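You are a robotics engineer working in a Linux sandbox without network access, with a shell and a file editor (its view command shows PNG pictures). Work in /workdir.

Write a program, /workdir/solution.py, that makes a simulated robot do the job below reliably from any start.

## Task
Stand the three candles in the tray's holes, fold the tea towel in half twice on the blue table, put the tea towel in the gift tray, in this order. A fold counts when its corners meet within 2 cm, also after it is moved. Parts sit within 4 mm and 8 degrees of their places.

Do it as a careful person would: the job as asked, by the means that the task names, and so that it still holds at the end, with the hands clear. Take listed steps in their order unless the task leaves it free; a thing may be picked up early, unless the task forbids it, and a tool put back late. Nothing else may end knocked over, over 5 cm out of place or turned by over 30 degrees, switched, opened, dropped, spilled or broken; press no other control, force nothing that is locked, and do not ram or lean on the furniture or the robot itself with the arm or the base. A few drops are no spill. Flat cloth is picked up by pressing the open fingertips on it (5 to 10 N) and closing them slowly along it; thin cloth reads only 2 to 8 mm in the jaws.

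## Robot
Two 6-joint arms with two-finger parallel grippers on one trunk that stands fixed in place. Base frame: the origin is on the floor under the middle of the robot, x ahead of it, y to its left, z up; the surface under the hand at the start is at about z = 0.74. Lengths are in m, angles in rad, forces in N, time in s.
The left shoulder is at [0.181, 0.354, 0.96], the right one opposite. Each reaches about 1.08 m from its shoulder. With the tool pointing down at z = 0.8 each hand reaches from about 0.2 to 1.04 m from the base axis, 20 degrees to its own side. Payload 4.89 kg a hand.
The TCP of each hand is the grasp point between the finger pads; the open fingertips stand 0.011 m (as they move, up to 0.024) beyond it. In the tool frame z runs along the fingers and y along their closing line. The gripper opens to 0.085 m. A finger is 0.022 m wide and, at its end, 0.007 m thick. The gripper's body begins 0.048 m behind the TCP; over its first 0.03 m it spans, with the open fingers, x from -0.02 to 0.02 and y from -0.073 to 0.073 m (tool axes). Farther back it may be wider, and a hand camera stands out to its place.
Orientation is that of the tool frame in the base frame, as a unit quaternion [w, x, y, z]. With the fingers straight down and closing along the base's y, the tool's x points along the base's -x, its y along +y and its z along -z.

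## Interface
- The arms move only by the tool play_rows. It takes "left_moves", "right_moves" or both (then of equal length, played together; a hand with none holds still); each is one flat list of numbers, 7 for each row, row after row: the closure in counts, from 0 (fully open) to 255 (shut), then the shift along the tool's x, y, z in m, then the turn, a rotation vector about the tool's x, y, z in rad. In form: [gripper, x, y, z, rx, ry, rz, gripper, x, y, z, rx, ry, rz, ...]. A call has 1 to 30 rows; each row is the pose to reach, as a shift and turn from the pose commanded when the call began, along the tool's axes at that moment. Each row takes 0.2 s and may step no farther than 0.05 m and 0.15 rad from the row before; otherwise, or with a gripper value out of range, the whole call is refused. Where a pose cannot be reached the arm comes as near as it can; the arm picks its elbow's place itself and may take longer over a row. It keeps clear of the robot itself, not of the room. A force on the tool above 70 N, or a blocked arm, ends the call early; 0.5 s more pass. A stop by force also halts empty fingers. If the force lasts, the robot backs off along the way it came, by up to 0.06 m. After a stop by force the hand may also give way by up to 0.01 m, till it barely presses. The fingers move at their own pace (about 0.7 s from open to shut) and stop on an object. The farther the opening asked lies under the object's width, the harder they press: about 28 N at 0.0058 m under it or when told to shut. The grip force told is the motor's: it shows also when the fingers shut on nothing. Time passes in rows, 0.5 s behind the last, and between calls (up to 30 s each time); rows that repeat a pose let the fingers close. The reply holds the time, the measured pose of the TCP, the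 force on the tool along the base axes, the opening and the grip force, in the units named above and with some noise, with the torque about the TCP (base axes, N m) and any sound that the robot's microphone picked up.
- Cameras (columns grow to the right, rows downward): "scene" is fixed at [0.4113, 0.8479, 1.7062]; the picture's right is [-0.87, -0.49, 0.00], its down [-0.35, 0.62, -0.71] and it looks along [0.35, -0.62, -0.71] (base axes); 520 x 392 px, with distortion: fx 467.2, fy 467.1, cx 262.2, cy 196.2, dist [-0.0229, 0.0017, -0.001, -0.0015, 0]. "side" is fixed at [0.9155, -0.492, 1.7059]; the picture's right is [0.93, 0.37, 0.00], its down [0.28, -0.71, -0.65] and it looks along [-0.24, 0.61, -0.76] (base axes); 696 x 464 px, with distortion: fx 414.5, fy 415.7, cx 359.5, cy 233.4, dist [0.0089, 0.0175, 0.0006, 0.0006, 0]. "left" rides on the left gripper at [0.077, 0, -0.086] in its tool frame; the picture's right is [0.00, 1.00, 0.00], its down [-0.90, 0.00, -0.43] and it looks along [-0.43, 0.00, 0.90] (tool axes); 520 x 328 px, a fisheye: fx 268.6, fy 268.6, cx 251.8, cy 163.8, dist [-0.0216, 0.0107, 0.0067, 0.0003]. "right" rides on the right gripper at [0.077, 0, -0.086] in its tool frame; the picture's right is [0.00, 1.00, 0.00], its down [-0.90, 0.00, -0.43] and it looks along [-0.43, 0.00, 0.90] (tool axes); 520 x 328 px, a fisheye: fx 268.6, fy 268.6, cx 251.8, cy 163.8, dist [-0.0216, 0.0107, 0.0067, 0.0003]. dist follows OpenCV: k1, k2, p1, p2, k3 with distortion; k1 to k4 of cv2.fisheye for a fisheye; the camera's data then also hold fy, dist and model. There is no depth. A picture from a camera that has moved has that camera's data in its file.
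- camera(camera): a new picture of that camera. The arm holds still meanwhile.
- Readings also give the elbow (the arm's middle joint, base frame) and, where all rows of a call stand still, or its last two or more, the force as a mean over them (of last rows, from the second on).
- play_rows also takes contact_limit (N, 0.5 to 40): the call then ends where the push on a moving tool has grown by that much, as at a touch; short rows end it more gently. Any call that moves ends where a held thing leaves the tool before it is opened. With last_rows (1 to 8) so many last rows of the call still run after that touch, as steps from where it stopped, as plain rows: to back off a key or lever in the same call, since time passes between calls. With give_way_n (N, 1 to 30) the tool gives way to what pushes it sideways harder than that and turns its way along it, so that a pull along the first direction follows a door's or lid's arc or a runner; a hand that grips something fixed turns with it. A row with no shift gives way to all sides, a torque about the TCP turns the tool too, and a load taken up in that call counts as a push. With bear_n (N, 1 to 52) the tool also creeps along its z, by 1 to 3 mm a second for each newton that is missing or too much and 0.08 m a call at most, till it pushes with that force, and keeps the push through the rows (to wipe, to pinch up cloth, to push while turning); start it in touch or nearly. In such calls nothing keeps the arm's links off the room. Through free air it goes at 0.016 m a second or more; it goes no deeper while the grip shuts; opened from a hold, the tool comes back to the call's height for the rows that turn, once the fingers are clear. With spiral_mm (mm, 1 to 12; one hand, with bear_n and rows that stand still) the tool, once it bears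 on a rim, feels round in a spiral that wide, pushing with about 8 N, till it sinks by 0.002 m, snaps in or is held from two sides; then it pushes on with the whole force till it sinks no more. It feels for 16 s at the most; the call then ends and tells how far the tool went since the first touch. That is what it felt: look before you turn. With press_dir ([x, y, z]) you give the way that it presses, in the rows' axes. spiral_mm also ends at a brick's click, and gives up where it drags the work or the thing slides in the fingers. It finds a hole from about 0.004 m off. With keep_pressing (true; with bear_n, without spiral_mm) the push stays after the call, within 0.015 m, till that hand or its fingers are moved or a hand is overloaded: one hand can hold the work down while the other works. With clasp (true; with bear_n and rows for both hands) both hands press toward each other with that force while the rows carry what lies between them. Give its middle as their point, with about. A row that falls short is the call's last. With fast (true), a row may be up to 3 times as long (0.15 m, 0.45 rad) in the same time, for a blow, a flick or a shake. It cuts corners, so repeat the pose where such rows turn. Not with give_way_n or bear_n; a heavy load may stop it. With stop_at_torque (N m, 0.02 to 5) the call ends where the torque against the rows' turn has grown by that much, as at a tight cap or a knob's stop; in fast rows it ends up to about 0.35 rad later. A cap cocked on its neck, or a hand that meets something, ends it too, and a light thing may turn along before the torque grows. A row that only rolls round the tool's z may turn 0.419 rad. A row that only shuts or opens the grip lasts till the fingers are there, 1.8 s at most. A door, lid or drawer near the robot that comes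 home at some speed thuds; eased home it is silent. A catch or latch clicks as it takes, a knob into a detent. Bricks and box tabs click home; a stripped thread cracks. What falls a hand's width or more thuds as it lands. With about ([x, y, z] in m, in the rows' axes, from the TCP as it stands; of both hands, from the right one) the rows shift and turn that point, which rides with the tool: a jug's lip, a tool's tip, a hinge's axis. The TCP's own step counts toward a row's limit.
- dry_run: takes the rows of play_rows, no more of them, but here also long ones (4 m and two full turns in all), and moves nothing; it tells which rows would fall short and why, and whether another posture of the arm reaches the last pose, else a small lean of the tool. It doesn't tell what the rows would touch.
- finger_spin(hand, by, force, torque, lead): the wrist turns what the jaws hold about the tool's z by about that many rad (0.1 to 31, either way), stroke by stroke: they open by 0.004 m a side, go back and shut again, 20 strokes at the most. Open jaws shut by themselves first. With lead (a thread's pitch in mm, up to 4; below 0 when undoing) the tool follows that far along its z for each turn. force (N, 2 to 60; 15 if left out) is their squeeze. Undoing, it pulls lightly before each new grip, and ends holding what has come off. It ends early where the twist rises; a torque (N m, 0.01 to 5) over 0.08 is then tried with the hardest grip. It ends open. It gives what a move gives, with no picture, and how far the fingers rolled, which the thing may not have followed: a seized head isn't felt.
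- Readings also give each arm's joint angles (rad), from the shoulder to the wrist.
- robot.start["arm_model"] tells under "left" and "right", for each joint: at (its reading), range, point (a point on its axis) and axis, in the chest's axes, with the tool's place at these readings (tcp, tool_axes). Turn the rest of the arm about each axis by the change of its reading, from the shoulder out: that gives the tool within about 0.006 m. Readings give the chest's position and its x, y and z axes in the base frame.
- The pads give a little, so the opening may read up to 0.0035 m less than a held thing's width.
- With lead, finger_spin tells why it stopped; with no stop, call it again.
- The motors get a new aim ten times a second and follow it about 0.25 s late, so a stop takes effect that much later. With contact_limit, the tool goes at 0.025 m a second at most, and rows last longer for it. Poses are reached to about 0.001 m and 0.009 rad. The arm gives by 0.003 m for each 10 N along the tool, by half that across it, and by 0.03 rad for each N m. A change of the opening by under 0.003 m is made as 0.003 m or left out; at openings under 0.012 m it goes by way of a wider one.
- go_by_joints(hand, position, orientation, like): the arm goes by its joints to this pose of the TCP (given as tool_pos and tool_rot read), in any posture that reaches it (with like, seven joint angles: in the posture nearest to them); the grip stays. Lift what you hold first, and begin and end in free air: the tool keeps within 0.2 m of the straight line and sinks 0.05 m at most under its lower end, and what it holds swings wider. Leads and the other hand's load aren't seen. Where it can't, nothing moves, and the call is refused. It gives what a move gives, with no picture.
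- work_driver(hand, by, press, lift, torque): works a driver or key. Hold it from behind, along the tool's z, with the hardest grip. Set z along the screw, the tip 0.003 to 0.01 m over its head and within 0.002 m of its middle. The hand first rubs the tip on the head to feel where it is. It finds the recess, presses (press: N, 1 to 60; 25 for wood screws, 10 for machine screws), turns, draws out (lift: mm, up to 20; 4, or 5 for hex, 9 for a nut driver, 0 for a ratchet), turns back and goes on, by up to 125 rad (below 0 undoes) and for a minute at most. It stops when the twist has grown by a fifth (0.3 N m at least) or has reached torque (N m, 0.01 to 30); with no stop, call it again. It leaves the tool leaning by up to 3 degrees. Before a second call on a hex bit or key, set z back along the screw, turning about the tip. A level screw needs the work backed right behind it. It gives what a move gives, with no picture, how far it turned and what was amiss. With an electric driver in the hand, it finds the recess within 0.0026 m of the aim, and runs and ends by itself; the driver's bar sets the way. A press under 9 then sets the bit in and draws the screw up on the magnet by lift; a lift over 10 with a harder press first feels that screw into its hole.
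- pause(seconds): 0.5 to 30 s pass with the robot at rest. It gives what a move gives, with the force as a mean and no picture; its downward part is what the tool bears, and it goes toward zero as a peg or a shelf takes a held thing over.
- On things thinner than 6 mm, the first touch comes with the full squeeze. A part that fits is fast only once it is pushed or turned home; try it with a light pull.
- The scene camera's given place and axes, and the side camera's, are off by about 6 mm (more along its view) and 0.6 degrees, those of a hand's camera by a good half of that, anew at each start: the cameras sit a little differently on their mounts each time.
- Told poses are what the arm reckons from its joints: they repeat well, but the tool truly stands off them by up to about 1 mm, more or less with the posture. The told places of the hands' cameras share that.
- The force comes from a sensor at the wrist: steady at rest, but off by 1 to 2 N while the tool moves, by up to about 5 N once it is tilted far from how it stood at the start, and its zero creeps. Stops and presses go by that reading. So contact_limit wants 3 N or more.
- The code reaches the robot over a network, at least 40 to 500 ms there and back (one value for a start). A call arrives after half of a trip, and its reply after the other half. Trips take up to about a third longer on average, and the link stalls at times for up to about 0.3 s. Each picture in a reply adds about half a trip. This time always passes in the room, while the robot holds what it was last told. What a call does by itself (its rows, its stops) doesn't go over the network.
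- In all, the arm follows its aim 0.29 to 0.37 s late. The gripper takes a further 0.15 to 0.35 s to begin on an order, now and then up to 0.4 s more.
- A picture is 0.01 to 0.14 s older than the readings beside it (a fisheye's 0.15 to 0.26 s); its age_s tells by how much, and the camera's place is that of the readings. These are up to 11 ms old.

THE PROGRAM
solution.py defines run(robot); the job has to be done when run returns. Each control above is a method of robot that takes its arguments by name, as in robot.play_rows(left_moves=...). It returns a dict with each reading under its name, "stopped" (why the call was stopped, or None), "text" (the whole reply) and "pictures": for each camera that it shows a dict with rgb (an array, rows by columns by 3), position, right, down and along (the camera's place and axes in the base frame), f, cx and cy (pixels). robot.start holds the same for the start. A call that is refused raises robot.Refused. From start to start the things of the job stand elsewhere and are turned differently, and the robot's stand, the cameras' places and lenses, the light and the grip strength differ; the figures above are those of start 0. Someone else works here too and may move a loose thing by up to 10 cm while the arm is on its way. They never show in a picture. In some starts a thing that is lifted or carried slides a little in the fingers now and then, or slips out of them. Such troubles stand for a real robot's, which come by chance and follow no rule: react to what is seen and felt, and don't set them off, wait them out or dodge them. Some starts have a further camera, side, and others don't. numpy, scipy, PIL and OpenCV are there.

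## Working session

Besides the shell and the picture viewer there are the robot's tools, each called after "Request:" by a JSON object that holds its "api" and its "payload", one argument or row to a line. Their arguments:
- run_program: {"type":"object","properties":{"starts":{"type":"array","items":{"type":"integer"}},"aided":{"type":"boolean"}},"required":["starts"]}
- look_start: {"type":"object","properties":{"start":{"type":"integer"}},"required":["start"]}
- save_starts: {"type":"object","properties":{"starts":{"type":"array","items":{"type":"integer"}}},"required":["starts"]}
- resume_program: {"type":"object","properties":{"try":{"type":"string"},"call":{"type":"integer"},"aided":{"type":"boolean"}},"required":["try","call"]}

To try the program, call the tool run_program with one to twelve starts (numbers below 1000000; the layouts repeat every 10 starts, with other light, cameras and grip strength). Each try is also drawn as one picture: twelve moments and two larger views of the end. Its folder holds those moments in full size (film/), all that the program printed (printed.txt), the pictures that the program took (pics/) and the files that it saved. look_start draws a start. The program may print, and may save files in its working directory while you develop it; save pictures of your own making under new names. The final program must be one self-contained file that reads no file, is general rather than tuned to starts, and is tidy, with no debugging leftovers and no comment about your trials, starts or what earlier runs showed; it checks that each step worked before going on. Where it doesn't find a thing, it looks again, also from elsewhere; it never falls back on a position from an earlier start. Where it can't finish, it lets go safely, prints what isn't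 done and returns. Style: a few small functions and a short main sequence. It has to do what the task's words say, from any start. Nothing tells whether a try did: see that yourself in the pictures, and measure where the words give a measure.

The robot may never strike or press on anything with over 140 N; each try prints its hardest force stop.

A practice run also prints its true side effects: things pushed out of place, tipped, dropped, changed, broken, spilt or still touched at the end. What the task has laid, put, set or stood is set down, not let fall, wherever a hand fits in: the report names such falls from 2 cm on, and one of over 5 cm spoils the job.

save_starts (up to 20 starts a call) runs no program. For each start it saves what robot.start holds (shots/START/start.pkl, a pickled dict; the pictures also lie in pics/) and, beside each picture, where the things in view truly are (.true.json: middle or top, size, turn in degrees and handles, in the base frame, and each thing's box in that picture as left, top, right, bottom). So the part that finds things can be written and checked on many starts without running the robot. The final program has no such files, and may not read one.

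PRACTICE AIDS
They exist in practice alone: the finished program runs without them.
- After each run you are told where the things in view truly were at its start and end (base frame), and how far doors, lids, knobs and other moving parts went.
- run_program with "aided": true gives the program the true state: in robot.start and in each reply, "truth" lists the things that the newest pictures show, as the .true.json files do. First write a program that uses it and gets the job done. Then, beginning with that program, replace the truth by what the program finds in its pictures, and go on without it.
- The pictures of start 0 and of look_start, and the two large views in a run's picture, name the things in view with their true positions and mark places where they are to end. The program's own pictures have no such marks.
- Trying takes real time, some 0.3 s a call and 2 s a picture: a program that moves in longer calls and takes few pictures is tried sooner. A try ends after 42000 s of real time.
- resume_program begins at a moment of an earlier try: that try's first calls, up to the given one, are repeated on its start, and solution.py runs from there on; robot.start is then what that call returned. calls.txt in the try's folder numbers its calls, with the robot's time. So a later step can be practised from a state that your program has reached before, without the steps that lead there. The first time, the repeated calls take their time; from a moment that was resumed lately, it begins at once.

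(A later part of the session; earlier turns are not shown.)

```bash
cd /workdir; cat src/core.py src/view.py
```

```text
import time, pickle
import itertools
import re

import cv2
import numpy as np
from scipy import ndimage, optimize, spatial
from scipy.spatial.transform import Rotation
np.set_printoptions(precision=4, suppress=True)

HANDS = ("left", "right")
OTHER = {"left": "right", "right": "left"}
SIDE = {"left": 1, "right": -1}
TABLE_Z = 0.74
JAW_SPAN = 0.085
CAMERA_MOUNT = np.array([0.077, 0.0, -0.086])
WRIST_OFFSET = 0.134  # from the plane in which the arm bends, towards the other arm


def unit(v):
    return np.asarray(v, float) / np.linalg.norm(v)


def wrap(angle, period=2 * np.pi):
    return (angle + period / 2) % period - period / 2


def heading(v):
    return np.arctan2(v[1], v[0])


def towards(angle):
    return np.array([np.cos(angle), np.sin(angle)])


def across(v):
    return np.array([-v[1], v[0]])


def pose_at(place, yaw, tilt=0.0, roll=0.0):
    """The fingers close at right angles to the direction yaw; they lean towards it by tilt and to its left by roll."""
    return np.array([*place, yaw, tilt, roll])


def axes(pose):
    return Rotation.from_euler("ZXY", [pose[3], pose[5], np.pi - pose[4]]).as_matrix()


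def arm_base(hand):
    return np.array([0.06, 0.42 * SIDE[hand], 0.96])


def bearing(hand, xy):
    return heading(np.asarray(xy)[:2] - arm_base(hand)[:2])


def near_bearing(hand, xy, yaw, period=2 * np.pi):
    """The same direction (or line, with a period of pi) as yaw, with the wrist turned least."""
    return bearing(hand, xy) + wrap(yaw - bearing(hand, xy), period)


def swing(hand, xy):
    """The direction in which the arm stretches when its wrist is above xy."""
    x, y = np.moveaxis(xy[..., :2] - arm_base(hand)[:2], -1, 0)
    return np.arctan2(y, x) + SIDE[hand] * np.arcsin(np.minimum(WRIST_OFFSET / np.hypot(x, y), 1))


def spare_reach(hand, pose):
    """How far the arm is from being stretched out; negative where it can't take the pose."""
    tool = axes(pose)
    wrist = pose[:3] - 0.242 * tool[:, 2]
    normal = np.append(across(towards(swing(hand, wrist))), 0)
    link = np.cross(tool[:, 2], normal)
    roll = np.arctan2(normal @ tool[:, 0], normal @ tool[:, 1])
    if abs(roll) > 2.95 or np.linalg.norm(link) < 0.3:
        return -1.0
    forearm_end = wrist - 0.1 * unit(link) - arm_base(hand)
    return 0.817 - np.sqrt(max(forearm_end @ forearm_end - WRIST_OFFSET ** 2, 0))


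def arm_gap(places):
    """How far the arms keep apart, seen from above, with the hands at these places; negative where they cross."""
    gaps = []
    for hand in HANDS:
        x, y = np.moveaxis(places[OTHER[hand]][..., :2] - places[hand][..., :2], -1, 0)
        cos, sin = towards(swing(hand, places[hand]))
        gaps.append(np.where(x * cos + y * sin > 0, np.hypot(x, y), SIDE[hand] * (x * sin - y * cos)))
    return np.minimum(*gaps)


def within_reach(hand, pose):
    """This pose, drawn in towards the shoulder as far as the arm's reach needs."""
    inwards = np.r_[-towards(bearing(hand, pose)), 0, 0, 0, 0]
    nearer = (pose + shift * inwards for shift in np.arange(0, 0.3, 0.004))
    return next((near for near in nearer if spare_reach(hand, near) > 0.008), pose)


def rest_pose(hand, direction=0.0):
    """Out of the other arm's way: in this direction from the hand's own shoulder, or straight ahead of it."""
    direction = SIDE[hand] * max(SIDE[hand] * direction, 0.1)
    return pose_at((*(arm_base(hand)[:2] + 0.5 * towards(direction)), TABLE_Z + 0.3), direction)


class Arms:
    """Moves the hands along straight lines and keeps the newest readings."""

    def __init__(self, robot):
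        self.robot, self.readings = robot, robot.start
        self.aim = {hand: self.pose(hand) for hand in HANDS}
        self.jaws = {hand: (0.0 if self.readings[hand + "_grip_force"] > 8 else min(self.width(hand), JAW_SPAN)) for hand in HANDS}
        self.commanded = {hand: self.frame(hand) for hand in HANDS}
        self.t0 = time.time()
        self.truth = robot.start.get("truth")
        self.calls = 0
        self.tag = ""
        self.rest = {hand: rest_pose(hand) for hand in HANDS}
        self.mount = {}

    def frame(self, hand):
        w, x, y, z = self.readings[hand + "_tool_rot"]
        return np.array(self.readings[hand + "_tool_pos"]), Rotation.from_quat([x, y, z, w]).as_matrix()

    def pose(self, hand):
        place, tool = self.frame(hand)
        yaw, roll, pitch = Rotation.from_matrix(tool).as_euler("ZXY")
        return pose_at(place, near_bearing(hand, place, yaw), wrap(np.pi - pitch), roll)

    def width(self, hand):
        return self.readings[hand + "_grip_width"]

    def force(self, hand):
        return np.array(self.readings.get(hand + "_mean force", self.readings[hand + "_wrist_force"]))

    def play(self, rows, **options):
        """rows: for each hand a list of (pose, opening). Returns why the call stopped, if it did."""
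        moves = {}
        for hand, steps in rows.items():
            place, tool = self.commanded[hand]
            moves[hand + "_moves"] = [
                float(number) for pose, opening in steps
                for number in (round(255 * (1 - opening / JAW_SPAN)), *(tool.T @ (pose[:3] - place)),
                               *Rotation.from_matrix(tool.T @ axes(pose)).as_rotvec())]
        self.readings = self.robot.play_rows(**moves, **options)
        self.calls += 1
        for hand, steps in rows.items():
            self.aim[hand], self.jaws[hand] = steps[-1]
            self.commanded[hand] = self.aim[hand][:3], axes(self.aim[hand])
            place, tool = self.frame(hand)
            off = np.linalg.norm(place - self.aim[hand][:3])
            if off > 0.0012 or np.abs(tool - self.commanded[hand][1]).max() > 0.008:
                self.aim[hand], self.commanded[hand] = self.pose(hand), (place, tool)
            if not options and (off > 0.008 or self.readings["stopped"]):  # dev
                self.log(f"SHORT {off:.3f} " + self.text(), hand)  # dev
        return self.readings["stopped"]

    def move(self, paths, speed=0.24, jaws=None, cloth=False, **options):
        """Takes each hand through its poses, all in step; jaws: openings to take on the way.
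        With cloth, it goes on where the robot stops for a lost load: one layer reads like none."""
        paths = {hand: np.vstack([self.aim[hand], path]) for hand, path in paths.items()}
        legs = max(len(path) for path in paths.values())
        paths = {hand: np.vstack([path] + [path[-1]] * (legs - len(path))) for hand, path in paths.items()}
        steps = np.abs(np.diff(list(paths.values()), axis=1))
        cost = np.maximum(np.linalg.norm(steps[..., :3], axis=2) / (0.2 * speed),
                          np.linalg.norm(steps[..., 3:], axis=2) / 0.145).max(axis=0)
        counts = np.ceil(cost + 1e-6).astype(int)
        opening = {**self.jaws, **(jaws or {})}
        rows = {hand: [(path[k] + (path[k + 1] - path[k]) * (i + 1) / n, opening[hand])
                       for k, n in enumerate(counts) for i in range(n)] for hand, path in paths.items()}
        for first in range(0, counts.sum(), 30):
            stopped = self.play({hand: steps[first:first + 30] for hand, steps in rows.items()}, **options)
            if stopped and cloth and "left the tool" in stopped:
                done = first + int(re.search(r"row (\d+)", self.readings["text"])[1])
                rest = {hand: [pose for pose, _ in steps[min(done, len(steps) - 1):]] for hand, steps in rows.items()}
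                return self.move(rest, speed, jaws, cloth, **options)
            if stopped:
                return stopped
        return None

    def grip(self, openings, rows=1, **options):
        """Brings the jaws to these openings in so many rows."""
        return self.play({hand: [(self.aim[hand], w) for w in np.linspace(self.jaws[hand], opening, rows + 1)[1:]]
                          for hand, opening in openings.items()}, **options)

    def look(self, hand):
        """A new view from this hand's camera; the first one also finds how the camera sits on its mount."""
        reply = self.robot.camera(camera=hand)
        picture, (place, tool) = reply["pictures"][hand], self.frame(hand)
        if hand not in self.mount and self.width(hand) > 0.08:
            error, clarity = mount_error(View(picture), place, tool, self.width(hand))
            if clarity > 0.5:
                self.mount[hand] = error
        view = View(picture, tool @ self.mount.get(hand, np.zeros(3)))
        view.hide_fingers(place, tool, self.width(hand))
        self.calls += 1  # dev
        self.truth = reply.get("truth") or self.truth  # dev
        ok, png = cv2.imencode(".png", picture["rgb"])  # dev
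        with open("views.pkl", "ab") as f:  # dev
            pickle.dump(dict(call=self.calls, hand=hand, pic={**picture, "rgb": png}, shift=view.position - picture["position"], truth=reply.get("truth"), poses={h: self.pose(h) for h in HANDS}, widths={h: self.width(h) for h in HANDS}, tag=self.tag), f)  # dev
        return view

    def text(self):
        return " | ".join(l for l in self.readings["text"].split("\n") if not l.startswith(("left", "right", "chest", "clock")))

    def thing(self, name):
        return [x for x in self.truth if x["name"] == name]

    def log(self, msg="", *hands):
        l = self.readings
        with open("log.txt", "a") as f:
            print(f"#{self.calls} [{time.time()-self.t0:.0f}s clk {l['clock']:.1f}] {msg}", *(f"{h[0]}:{np.round(self.pose(h),3)} w={l[h+'_grip_width']:.4f} F={np.round(self.force(h),1)}" for h in hands), file=f)


def view_pose(hand, target, distance, yaw=None, slant=0.2, offset=0.2):
    """The steepest reachable pose whose camera has the target in the clear part of its picture."""
    yaw = bearing(hand, target) if yaw is None else yaw
    for slant in np.arange(slant, 1.2, 0.05):
        pose = pose_at(target, yaw, slant - offset)
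        sight = np.array([*(np.sin(slant) * towards(yaw)), -np.cos(slant)])
        pose[:3] = target - distance * sight - axes(pose) @ CAMERA_MOUNT
        if spare_reach(hand, pose) > 0.02:
            return pose
    return None


class View:
    """A picture with its camera's geometry."""

    def __init__(self, picture, shift=(0, 0, 0)):
        self.rgb = np.asarray(picture["rgb"], np.float32)
        self.lens = picture
        self.axes = np.array([picture["right"], picture["down"], picture["along"]], float)
        self.position = np.array(picture["position"], float) + shift
        self.clear = np.ones(self.rgb.shape[:2], np.float32)

    def hide_fingers(self, place, tool, width):
        """Marks the pixels that the hand's own fingers cover, and those outside the lens's circle."""
        pad, tip = width / 2, 0.026 - 1.8 * width ** 2
        finger = np.array([[x * half, y, z] for x in (-1, 1) for half, y, z in (
            (0.013, pad - 0.002, tip), (0.013, pad + 0.01, tip), (0.02, pad + 0.04, tip - 0.035),
            (0.02, pad - 0.002, -0.045), (0.02, pad + 0.06, -0.06))])
        for side in (1, -1):
            outline = cv2.convexHull(np.int32(self.pixels(place + finger * [1, side, 1] @ tool.T)))
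            cv2.fillConvexPoly(self.clear, outline, 0)
        rows, columns = np.indices(self.clear.shape)
        self.clear[(np.hypot(columns - self.lens["cx"], rows - self.lens["cy"]) > 1.05 * self.lens["f"])
                   | (rows > 0.9 * len(rows))] = 0

    def pixels(self, points):
        """Where points of the base frame appear: (column, row)."""
        lens = self.lens
        x, y, z = np.moveaxis((np.asarray(points, float) - self.position) @ self.axes.T, -1, 0)
        off_axis = np.hypot(x, y) + 1e-12
        angle = np.arctan2(off_axis, z)
        k = list(lens.get("dist", [0] * 5))
        if lens.get("model") == "fisheye":
            radius = angle * np.polyval([k[3], k[2], k[1], k[0], 1], angle ** 2)
        else:
            radius = np.tan(np.minimum(angle, 1.2))
            radius = radius * np.polyval([k[4], k[1], k[0], 1], radius ** 2)
        return np.stack([lens["cx"] - 0.5 + lens["f"] * radius * x / off_axis,
                         lens["cy"] - 0.5 + lens.get("fy", lens["f"]) * radius * y / off_axis], -1)

    def sample(self, image, points, outside=0):
        """The image's values at the places where these points appear."""
        spots = self.pixels(points).astype(np.float32)
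        values = cv2.remap(image, spots.reshape(-1, spots.shape[-2], 2), None, cv2.INTER_LINEAR,
                           borderValue=(outside,) * 4)
        return values.reshape(spots.shape[:-1] + image.shape[2:])

    def excess(self, more, less):
        """By what share one colour channel exceeds another, at each pixel."""
        a, b = self.rgb[..., "rgb".index(more)], self.rgb[..., "rgb".index(less)]
        return (a - b) / (a + b + 8)

    def blue(self):
        """From 0 to 1: how much each pixel looks like the table top."""
        return np.clip(np.minimum(self.excess("b", "r") / 0.14, self.excess("g", "r") / 0.08), 0, 1)

    def pink(self):
        """From 0 to 1: how much each pixel looks like the tray's insert or the towel's stripes."""
        return np.clip(np.minimum(self.excess("r", "g") / 0.3, self.excess("b", "g") / 0.08 + 0.3), 0, 1)

    def amber(self):
        """From 0 to 1: how much each pixel looks like the candles' glass."""
        return np.clip(np.minimum((self.excess("r", "g") - 0.15) / 0.06, (self.excess("g", "b") - 0.01) / 0.08), 0, 1)


def at_height(xy, z):
    xy = np.asarray(xy, float)
    return np.concatenate([xy, np.full(xy.shape[:-1] + (1,), z)], -1)


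def best_shift(score, dimensions, span, steps=9):
    """The shift within +-span with the highest score (which takes many shifts at once), and that score."""
    grid = np.stack(np.meshgrid(*[np.linspace(-1, 1, steps)] * dimensions), -1).reshape(-1, dimensions)
    shift = np.zeros(dimensions)
    while span > 0.0002:
        scores = score(shift + span * grid)
        shift, span = shift + span * grid[scores.argmax()], span * 2.5 / (steps - 1)
    return shift, scores.max()


def mount_error(view, place, tool, width):
    """How far the hand's camera sits from its told place (tool axes), from the outline of the open fingers."""
    def outline(grow):
        side, tip, pad = 0.011 + grow, 0.011 + grow, width / 2 - grow
        corners = np.array([[-side, pad, -0.012], [-side, pad, tip], [side, pad, tip],
                            [side, pad + 0.007 + 2 * grow, tip], [side, pad + 0.007 + 2 * grow, 0.002]])
        finger = np.vstack([np.linspace(a, b, 14)[2:-2] for a, b in zip(corners, corners[1:])])
        return place + np.vstack([finger, finger * [1, -1, 1]]) @ tool.T

    shade = np.log(cv2.GaussianBlur(view.rgb[..., 2], (0, 0), 0.8) + 40)

    def contrast(shifts):
        moved = (shifts @ tool.T)[:, None]
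        step = view.sample(shade, outline(0.0006) - moved) - view.sample(shade, outline(-0.0006) - moved)
        return np.tanh(step / 0.4).mean(axis=1)

    return best_shift(contrast, 3, 0.01, 21)


def circle(radius, count=48):
    return radius * towards(np.linspace(0, 2 * np.pi, count, endpoint=False)).T


def fit_disc(view, around, guess, radius, z, span=0.012):
    """The middle of a level disc that shows as a gap in the image `around`, and how clear its rim is."""
    def contrast(shifts):
        middles = (guess + shifts)[:, None]
        outer, inner = (view.sample(around, at_height(middles + circle(radius + d), z)) for d in (0.002, -0.002))
        return (outer - inner).mean(axis=1)

    shift, clarity = best_shift(contrast, 2, span, 13)
    return guess + shift, clarity
```

```bash
cd /workdir; cat src/towelsee.py src/towel.py
```

```text
TOWEL_LENGTH, TOWEL_WIDTH = 0.494, 0.354
STRIPES = (0.021, 0.038)  # from the short edges


class Corner:
    """A corner of the towel, with the directions in which its long and its short edge leave it."""

    def __init__(self, place, long, short, likeness=0.0):
        self.place, self.long, self.short, self.likeness = place, long, short, likeness
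        self.inward = unit(long + short)


def blunt_corner(place, inward, likeness):
    return Corner(place, unit(inward + across(inward)), unit(inward - across(inward)), likeness)


def colour_map(view, points):
    """How much warmer and how much redder than the bare table these points look."""
    colours = np.array([view.sample(view.excess(*pair), points) for pair in ("rb", "rg")])
    bare = colours[0] < -0.08
    return colours - (np.median(colours[:, bare], axis=1)[:, None, None] if bare.any() else 0)


class Cloth:
    """The towel as it shows from above, put together from the nearest of the views at each place."""

    STEP = 0.002

    def __init__(self, scene, views):
        self.table, self.views, self.grid = scene.table, views, table_grid(scene.table, self.STEP, 0.012)
        points = at_height(self.grid, TABLE_Z + 0.003)
        nearness = np.array([view.sample(view.clear, points) / np.sum((points - view.position) ** 2, axis=-1)
                             for view in views])
        best = nearness.argmax(axis=0)
        self.rgb = np.choose(best[..., None], [view.sample(view.rgb, points) for view in views])  # dev
        warmth, red = np.choose(best, [colour_map(view, points) for view in views])
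        covered = (nearness.max(axis=0) > 0.5) & (np.maximum(warmth / 0.225, red / 0.2) > 0.55)
        covered &= ~in_tray(scene.tray, self.grid, 0.025)
        covered[covered] = scene.fixtures.query(self.grid[covered], distance_upper_bound=0.02)[0] > 0.01
        inside = ndimage.binary_fill_holes(largest(opened(covered, 1)))
        white = np.median(red[inside]) if inside.any() else 0
        self.mask, self.red = np.float32(inside), np.float32(np.clip((red - white) / 0.14, 0, 1))
        self.points, self.rim = self.grid[inside], self.grid[inside & ~ndimage.binary_erosion(inside)]
        self.share = len(self.points) * self.STEP ** 2 / (TOWEL_LENGTH * TOWEL_WIDTH)
        self.corners = self.find_corners() if len(self.points) else []

    def at(self, image, xy):
        """The values of one of this map's images at these places."""
        u, v = np.moveaxis(self.table.uv(xy) - self.table.uv(self.grid[0, 0]), -1, 0) / self.STEP
        return ndimage.map_coordinates(image, [v, u], order=1)

    def extent(self, start, direction):
        """How far the cloth goes on from start in this direction."""
        lines = Frame(start, direction).grid((-0.015, 0.016), (0.0005, 0.5), 0.001)
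        return 0.001 * np.median(self.at(self.mask, lines).sum(axis=0))

    def corner_likeness(self, places, long, short):
        """From 0 to 1: how well the outline and the stripes fit corners that lie flat."""
        def mean(image, a, b):
            a, b = (np.ravel(values)[:, None, None] for values in np.meshgrid(a, b))
            return self.at(image, places + a * long + b * short).mean(axis=0)

        along, stripes = np.linspace(0.005, 0.055, 6), np.array(STRIPES)
        edges = [mean(self.mask, *inner) - mean(self.mask, *outer)
                 for inner, outer in (((0.004, along), (-0.004, along)), ((along, 0.004), (along, -0.004)))]
        gaps = np.array([0.01, stripes.mean(), 0.049])
        striped = np.max([mean(self.red, stripes + off, along) - mean(self.red, gaps + off, along)
                          for off in (-0.002, 0, 0.002)], axis=0)
        return (edges[0] + edges[1] + 2 * striped) / 4

    def find_corners(self):
        """The corners that lie flat and free, clearest first."""
        tips = self.rim[self.at(cv2.blur(self.mask, (15, 15)), self.rim) < 0.42]
        inward = heading((self.at(self.mask, tips[:, None] + circle(0.025)) @ circle(1)).T)
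        found = []
        for turn, side in itertools.product(np.radians(np.arange(-15, 16, 5)), (np.pi / 4, -np.pi / 4)):
            long, short = towards(inward + turn - side).T, towards(inward + turn + side).T
            places = tips - 0.001 * (long + short)
            found += [Corner(*fit) for fit in zip(places, long, short, self.corner_likeness(places, long, short)) if fit[3] > 0.7]
        corners = []
        for corner in sorted(found, key=lambda corner: -corner.likeness):
            if all(np.linalg.norm(corner.place - other.place) > 0.03 for other in corners):
                corners.append(corner)
        return corners

    def handles(self):
        """The corners; then the places where the outline juts out: the sharper and more striped, the likelier."""
        kernel = np.float32(disc(0.04 / self.STEP))
        cover = self.at(cv2.filter2D(self.mask, -1, kernel / kernel.sum()), self.rim)
        stripes = self.grid[self.mask * cv2.morphologyEx(self.red, cv2.MORPH_TOPHAT, disc(3)) > 0.4]
        handles = list(self.corners)
        for share, place in sorted(zip(cover, self.rim), key=lambda entry: entry[0]):
            if share < 0.44 and all(np.linalg.norm(place - handle.place) > 0.045 for handle in handles):
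                inward = unit(self.points[np.linalg.norm(self.points - place, axis=1) < 0.05].mean(axis=0) - place + 1e-9)
                striped = min(np.sum(np.linalg.norm(stripes - place, axis=1) < 0.05) / 40, 1)
                handles.append(blunt_corner(place, inward, 0.35 * min((0.5 - share) / 0.25, 1) + 0.25 * striped))
        return handles

    def long_edge(self):
        """A frame at the middle of a long edge that lies straight between two corners, v into the cloth; or None."""
        for first, second in itertools.combinations(self.corners, 2):
            span = second.place - first.place
            if (abs(np.linalg.norm(span) - TOWEL_LENGTH) < 0.02 and first.short @ second.short > 0.9
                    and min(first.long @ unit(span), -second.long @ unit(span)) > 0.95):
                return Frame(first.place + span / 2, across(span) * np.sign(across(span) @ first.short))
        return None


FINGER = 0.0245  # the shut fingertips beyond the grasp point
CLOTH_Z = TABLE_Z + 0.001
DIAGONAL = np.hypot(TOWEL_LENGTH, TOWEL_WIDTH)
RUN_UP = 0.1  # how much farther than its length the cloth is drawn while it is laid


def tip_pose(xy, height, yaw, tilt=0.0, roll=0.0):
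    """The pose that has the lowest edge of the shut fingertips this high above the cloth on the table."""
    pose = pose_at((*xy, CLOTH_Z + height + 0.011 * abs(np.sin(tilt)) + 0.008 * abs(np.sin(roll))), yaw, tilt, roll)
    pose[:3] -= FINGER * axes(pose)[:, 2]
    return pose


def fingertips(pose):
    return (pose[:3] + FINGER * axes(pose)[:, 2])[:2]


def reach_tip(hand, xy, height=0.0, yaw=None, rolling=1):
    """The pose with the fingertips at this point that leans outwards no more than the arm's reach needs."""
    yaw = bearing(hand, xy) if yaw is None else yaw
    tilt, roll = towards(bearing(hand, xy) - yaw) * [1, rolling]
    for lean in np.arange(0, 0.6 + min(7 * height, 0.7), 0.05):
        pose = tip_pose(xy, height, yaw, lean * tilt, lean * roll)
        if spare_reach(hand, pose) > 0.01:
            break
    return within_reach(hand, pose)


def reach_margin(hand, xy, height=0.0):
    """Roughly how much farther out the fingertips could go at this height above the table."""
    radius = np.linalg.norm(xy - arm_base(hand)[:2], axis=-1)
    return np.minimum(np.interp(height, [0, 0.1, 0.35, 0.62], [1.04, 1.09, 1.09, 1.0]) - radius, radius - 0.36)


def free_margin(scene, xy):
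    """How far these points are from the tray's side of the table and from the things at the back."""
    beside = scene.tray.uv(xy)[..., 0] * np.sign(scene.tray.uv(scene.table.origin)[0]) - 0.158
    return np.minimum(beside, scene.fixtures.query(xy, distance_upper_bound=0.08)[0] - 0.03)


def edge_margin(scene, xy):
    u, v = np.moveaxis(scene.table.uv(xy), -1, 0)
    return np.minimum(scene.table.length / 2 - np.abs(u), np.minimum(v, scene.table.depth - v)) - 0.012


class Lane(Frame):
    """Where hanging cloth is laid down: it will cover v from -length to 0. holds: the u of each hand."""

    def __init__(self, scene, origin, deep, length, holds, score):
        super().__init__(origin, deep)
        self.length, self.holds, self.score = length, holds, score
        self.over_edge = all(scene.table.uv(self.at(u, -length - RUN_UP))[1] < -0.025 for u in holds.values())

    def way(self, rest):
        """Place (v) and height of the fingertips. The lower edge is swept back by the table's edge or by its top."""
        start, length = -self.length - RUN_UP, self.length
        sweep = (start, 0.5 * length) if self.over_edge else (0.03 - length, length - 0.035)
        return [(start, length + 0.025), sweep, (-0.06, 0.03), (0, rest)]


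def find_lane(scene, length, width, holds, then=(), yaw=None, ahead=None):
    """The best lane for cloth of this size. then: (hand, u, v) that is to be well within reach afterwards;
    yaw: the line along which it needs no turning of the cloth; ahead: the direction that it is to have, roughly."""
    middles, turns = table_grid(scene.table, 0.02).reshape(-1, 2), scene.table.yaw + np.radians(np.arange(0, 360, 7.5))
    middles = middles[free_margin(scene, middles) > 0]
    origin, deep = np.repeat(middles, len(turns), axis=0), np.tile(towards(turns).T, (len(middles), 1))
    left, sides, start = deep[:, ::-1] * [-1, 1], np.linspace(-width / 2, width / 2, 4), -length - RUN_UP
    laid = np.array([origin + u * left + v * deep for u in sides for v in np.linspace(-length, 0.02, 5)])
    hung = np.array([origin + u * left + start * deep for u in sides])
    room = np.min([*free_margin(scene, laid), *edge_margin(scene, laid), *(free_margin(scene, hung) + 0.03)], axis=0)
    over_edge, off_table = scene.table.uv(hung)[..., 1].max(axis=0) < -0.025, edge_margin(scene, hung).min(axis=0) < 0
    merit = 2 * np.minimum(room, 0.04) + (0.3 * over_edge - 0.1 * off_table if len(holds) == 2 else -0.3 * off_table)
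    merit -= 0 if yaw is None else 0.03 * np.abs(left @ towards(yaw))
    merit -= 0 if ahead is None else np.maximum(0.6 - deep @ ahead, 0)
    scores = []
    for sign in (1, -1):
        ends = [{hand: origin + sign * u * left + v * deep for hand, u in holds.items()} for v in (start, 0)]
        reach = np.min([reach_margin(hand, places[hand], height) for places, height in zip(ends, (length, 0)) for hand in holds]
                       + [reach_margin(hand, origin + sign * u * left + v * deep) - 0.08 for hand, u, v in then], axis=0)
        apart = np.min([arm_gap(places) for places in ends], axis=0) - 0.2 if len(holds) == 2 else 1
        scores.append(merit + np.minimum(reach, 0.1) + 0.5 * np.minimum(apart, 0.1)
                      + 20 * np.minimum(np.minimum(room, reach), np.minimum(apart, 0)))
        scene.dev = getattr(scene, "dev", [])[-1:] + [(room, reach, apart + 0 * room)]  # dev
    mirrored, best = np.unravel_index(np.argmax(scores), np.shape(scores))
    lane = Lane(scene, origin[best], deep[best], length, {hand: -u if mirrored else u for hand, u in holds.items()}, np.max(scores))
    lane.info = f"{np.round(scene.table.uv(origin[best]), 2)} {np.degrees(wrap(heading(deep[best]) - scene.table.yaw)):.0f} room {room[best]:.3f} reach {scene.dev[mirrored][1][best]:.3f} apart {scene.dev[mirrored][2][best]:.2f} edge {lane.over_edge}"  # dev
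    return lane


def pinch(arms, poses, opening):
    """Presses the open fingertips on the cloth under these poses and shuts them along it."""
    go(arms, {hand: raised(pose, pose[2] + 0.025) for hand, pose in poses.items()}, opening)
    for hand, pose in poses.items():
        arms.move({hand: [raised(pose, pose[2] - 0.014)]}, contact_limit=4)
    arms.move({hand: [raised(arms.aim[hand], arms.aim[hand][2] - 0.0015)] for hand in poses})
    arms.grip(dict.fromkeys(poses, 0.0), rows=3)
    arms.log(f"pinched {opening}", *poses)  # dev


def lift(arms, places, height, yaws):
    """Raises the held cloth till it hangs, and takes each hand over its place."""
    ways = {}
    for hand, there in places.items():
        start = arms.aim[hand]
        here = fingertips(start)
        ways[hand] = [within_reach(hand, raised(start, start[2] + 0.03))] + [
            reach_tip(hand, here + share * (there - here), rise * height, start[3] + share * (yaws[hand] - start[3]))
            for share, rise in ((0.1, 0.5), (0.4, 1), (0.7, 1), (1, 1))]
    arms.move(ways, cloth=True)
    arms.log("lifted", *places)  # dev


def hand_gap(arms):
    return fingertips(arms.pose("left")) - fingertips(arms.pose("right"))


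def stretch(arms, most):
    """Moves the hands apart till the cloth between them is taut. Returns their distance then, or None."""
    shift = np.r_[unit(hand_gap(arms)) * (most - np.linalg.norm(hand_gap(arms))) / 2, 0, 0, 0, 0]
    ends = {hand: [within_reach(hand, arms.aim[hand] + SIDE[hand] * shift)] for hand in HANDS}
    taut = arms.move(ends, cloth=True, contact_limit=3)
    arms.log(f"taut {np.linalg.norm(hand_gap(arms)):.3f} {bool(taut)}", *HANDS)  # dev
    return np.linalg.norm(hand_gap(arms)) if taut else None


def lay(arms, lane, yaws, rest=0.002):
    """Lays the hanging cloth down, drawing it along so that its lower edge trails."""
    arms.move({hand: [reach_tip(hand, lane.at(u, v), height, yaws[hand]) for v, height in lane.way(rest)]
               for hand, u in lane.holds.items()}, speed=0.2, cloth=True)
    arms.log("laid", *lane.holds)  # dev


def release(arms, strokes, opening):
    """Opens the fingers and draws each hand off by its stroke, which lays the pinched fold flat."""
    arms.grip(dict.fromkeys(strokes, opening))
    arms.move({hand: [within_reach(hand, arms.aim[hand] + np.r_[stroke, rise, 0, 0, 0]) for rise in (0.002, 0.06)]
               for hand, stroke in strokes.items()}, speed=0.12)


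def see_towel(arms, scene, attempt=0):
    """The cloth as both hands see it from above the free part of the table."""
    middle = scene.table.at(0.15, 0.2)
    return Cloth(scene, survey(arms, middle, (scene.table.yaw + heading(middle)) / 2, attempt, 0.56))


def see_closer(arms, scene, cloth, places):
    """The same cloth, with each hand's place seen from near by."""
    targets = {hand: at_height(xy, TABLE_Z) for hand, xy in places.items()}
    return Cloth(scene, cloth.views + look_at(arms, targets, 0.36, slant=0.15, offset=0.2))


CORNER_INSET, CORNER_OPENING = 0.04, 0.06


def grip_point(corner):
    return corner.place + CORNER_INSET * corner.inward


def pinchable(scene, hand, corner):
    xy = grip_point(corner)
    return reach_margin(hand, xy) > 0 and edge_margin(scene, xy) > 0.015 and free_margin(scene, xy) > -0.02


def corner_grip(hand, corner):
    """The pose that pinches this corner along its middle line, the cloth on the side of the other hand."""
    xy = grip_point(corner)
    turn = np.clip(wrap(heading(corner.inward) + SIDE[hand] * np.pi / 2 - bearing(hand, xy)), -2.6, 2.6)
    for share in (1, 0.75, 0.5, 0.25, 0):
        askew = wrap(turn, np.pi) * (1 - share)
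        pose = reach_tip(hand, xy, 0, bearing(hand, xy) + np.clip(turn - askew, -2.6, 2.6), rolling=0)
        if np.linalg.norm(fingertips(pose) - xy) < 0.001:
            return pose
    return reach_tip(hand, xy)


def best_pair(scene, handles, last):
    """The two handles likeliest to be the ends of a long edge, one for each hand; or None. last: those held before."""
    def merit(pair):
        length = np.linalg.norm(pair["left"].place - pair["right"].place)
        again = sum(any(np.linalg.norm(corner.place - place) < 0.09 for place in last) for corner in pair.values())
        return (sum(corner.likeness for corner in pair.values()) + 0.7 * np.exp(-((length - TOWEL_LENGTH) / 0.06) ** 2)
                + 2 * min(length, 0.45) - 0.15 * again ** 3)

    choices = [[handle for handle in handles if pinchable(scene, hand, handle)] for hand in HANDS]
    pairs = [dict(zip(HANDS, pair)) for pair in itertools.product(*choices)]
    apart = [pair for pair in pairs if arm_gap({hand: grip_point(corner) for hand, corner in pair.items()}) > 0.24]
    return max(apart, key=merit, default=None)


def trail_lane(scene, hand):
    return find_lane(scene, DIAGONAL - 0.04, 0.16, {hand: 0}, [(OTHER[hand], 0, -0.55)], ahead=np.array([0, SIDE[hand]]))


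def trail(arms, scene, hand):
    """Lays the cloth that hangs from one hand out in a line. Returns where its held end is."""
    lane = trail_lane(scene, hand)
    arms.log(f"trail {hand} {lane.info}")  # dev
    yaws = {hand: near_bearing(hand, lane.origin, lane.yaw - SIDE[hand] * np.pi / 2)}
    lift(arms, {hand: lane.at(0, -lane.length - RUN_UP)}, lane.length + 0.025, yaws)
    lay(arms, lane, yaws)
    release(arms, {hand: 0.035 * lane.deep}, 0.04)
    return [lane.origin]


def spread_lane(scene, gap):
    """The lane for cloth that hangs from two points this far apart: a diagonal, a long edge or a short one."""
    length = 0.3 if gap > 0.5 else 0.33 if gap > 0.33 else 0.47
    return find_lane(scene, length, gap + 0.09, {hand: SIDE[hand] * (gap - 0.008) / 2 for hand in HANDS},
                     [(hand, SIDE[hand] * min(gap, 0.45) / 2, -length) for hand in HANDS])


def side_yaws(lane):
    return dict.fromkeys(HANDS, heading(-across(lane.left * np.sign(lane.holds["left"]))))


def spread(arms, scene):
    """Stretches the cloth between the hands and lays it down. Returns where its held ends are."""
    lane, slack = spread_lane(scene, 0.42), np.linalg.norm(hand_gap(arms)) - 0.015
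    lift(arms, {hand: lane.at(np.sign(u) * slack / 2, -0.22) for hand, u in lane.holds.items()}, 0.38, side_yaws(lane))
    if gap := stretch(arms, DIAGONAL):
        lane = spread_lane(scene, gap)
    arms.log(f"spread {lane.info}")  # dev
    yaws = side_yaws(lane)
    arms.move({hand: [reach_tip(hand, lane.at(u, 0.05 - lane.length), lane.length + 0.07, yaws[hand])]
               for hand, u in lane.holds.items()}, cloth=True)
    lay(arms, lane, yaws)
    release(arms, {hand: 0.035 * unit(lane.deep + np.sign(u) * lane.left) for hand, u in lane.holds.items()}, 0.04)
    return [lane.at(u, 0) for u in lane.holds.values()]


def open_out(arms, scene, cloth, last):
    """One step towards a flat towel: by two corners if it can, else by one. Returns where the held points now lie."""
    handles = cloth.handles()
    grips = best_pair(scene, handles, last)
    if grips is None:
        inner = [blunt_corner(place, unit(cloth.points.mean(axis=0) - place + 1e-9), 0) for place in cloth.rim[::20]]
        choices = [(hand, handle) for hand in HANDS for handle in handles + inner if pinchable(scene, hand, handle)]
        handy = max(HANDS, key=lambda hand: trail_lane(scene, hand).score)
        grips = dict(sorted(choices, key=lambda choice: choice[1].likeness + 0.5 * (choice[0] == handy))[-1:])
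    if not grips:
        return []
    arms.log("chosen " + " ".join(f"{h[0]}{np.linalg.norm(cloth.true[:, :2] - k.place, axis=1).argmin()}:{k.likeness:.2f}/{1000 * np.linalg.norm(cloth.true[:, :2] - k.place, axis=1).min():.0f}" for h, k in grips.items()))  # dev
    pinch(arms, {hand: corner_grip(hand, corner) for hand, corner in grips.items()}, CORNER_OPENING)
    return spread(arms, scene) if len(grips) == 2 else trail(arms, scene, *grips)


def depth_at(cloth, edge, u):
    """How far the cloth reaches from its straight edge at this place."""
    return 0.02 + cloth.extent(edge.at(u, 0.02), edge.deep)


def is_flat(cloth, edge):
    return cloth.share > 0.76 and all(depth_at(cloth, edge, u) > 0.225 for u in (-0.222, 0, 0.222))


def crease_grip(hand, xy, crease):
    """The pose that pinches up a fold along this direction."""
    return reach_tip(hand, xy, 0, near_bearing(hand, xy, heading(crease), np.pi), rolling=0)


def turned(yaw, crease):
    """The yaw nearest to this one that has the held fold along the direction crease."""
    return yaw + wrap(heading(crease) - yaw, np.pi)


def end_middle(cloth, edge, sign):
    """The middle of the flat towel's short edge on this side."""
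    v = 0.08 - cloth.extent(edge.at(sign * 0.21, 0.08), -edge.deep) + TOWEL_WIDTH / 2
    return edge.at(sign * (0.15 + cloth.extent(edge.at(sign * 0.15, v), sign * edge.left)), v)


def fold_lengthwise(arms, scene, cloth, edge):
    """Lifts the flat towel by the middles of its short edges and lays it down doubled."""
    signs = max((dict(zip(HANDS, order)) for order in ((1, -1), (-1, 1))),
                key=lambda signs: arm_gap({hand: edge.at(sign * 0.23, 0.18) for hand, sign in signs.items()}))
    cloth = see_closer(arms, scene, cloth, {hand: edge.at(sign * 0.22, 0.1) for hand, sign in signs.items()})
    ends = {hand: end_middle(cloth, edge, sign) for hand, sign in signs.items()}
    crease = unit(ends["left"] - ends["right"])
    poses = {hand: crease_grip(hand, ends[hand] - SIDE[hand] * 0.016 * crease, crease) for hand in HANDS}
    arms.log(f"ends {[np.round(1000 * edge.uv(e)) for e in ends.values()]} true {np.round(1000 * edge.uv(cloth_truth(arms))).astype(int).tolist()} off {[np.round(1000 * edge.uv(fingertips(e))) for e in poses.values()]}")  # dev
    pinch(arms, poses, 0.055)
    length, slack = TOWEL_WIDTH / 2 - 0.022, np.linalg.norm(hand_gap(arms)) - 0.006
    lane = find_lane(scene, length, TOWEL_LENGTH, {hand: SIDE[hand] * slack / 2 for hand in HANDS}, [("right", 0, 0)], edge.yaw)
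    arms.log(f"fold1 {lane.info}")  # dev
    yaws = {hand: turned(pose[3], lane.left) for hand, pose in poses.items()}
    lift(arms, {hand: lane.at(u, 0.03 - length) for hand, u in lane.holds.items()}, length + 0.06, yaws)
    gap = stretch(arms, TOWEL_LENGTH + 0.01) or slack
    lane.holds = {hand: np.sign(u) * (gap - 0.005) / 2 for hand, u in lane.holds.items()}
    lay(arms, lane, yaws, 0.003)
    release(arms, dict.fromkeys(HANDS, 0.025 * lane.deep), 0.02)
    return lane
```

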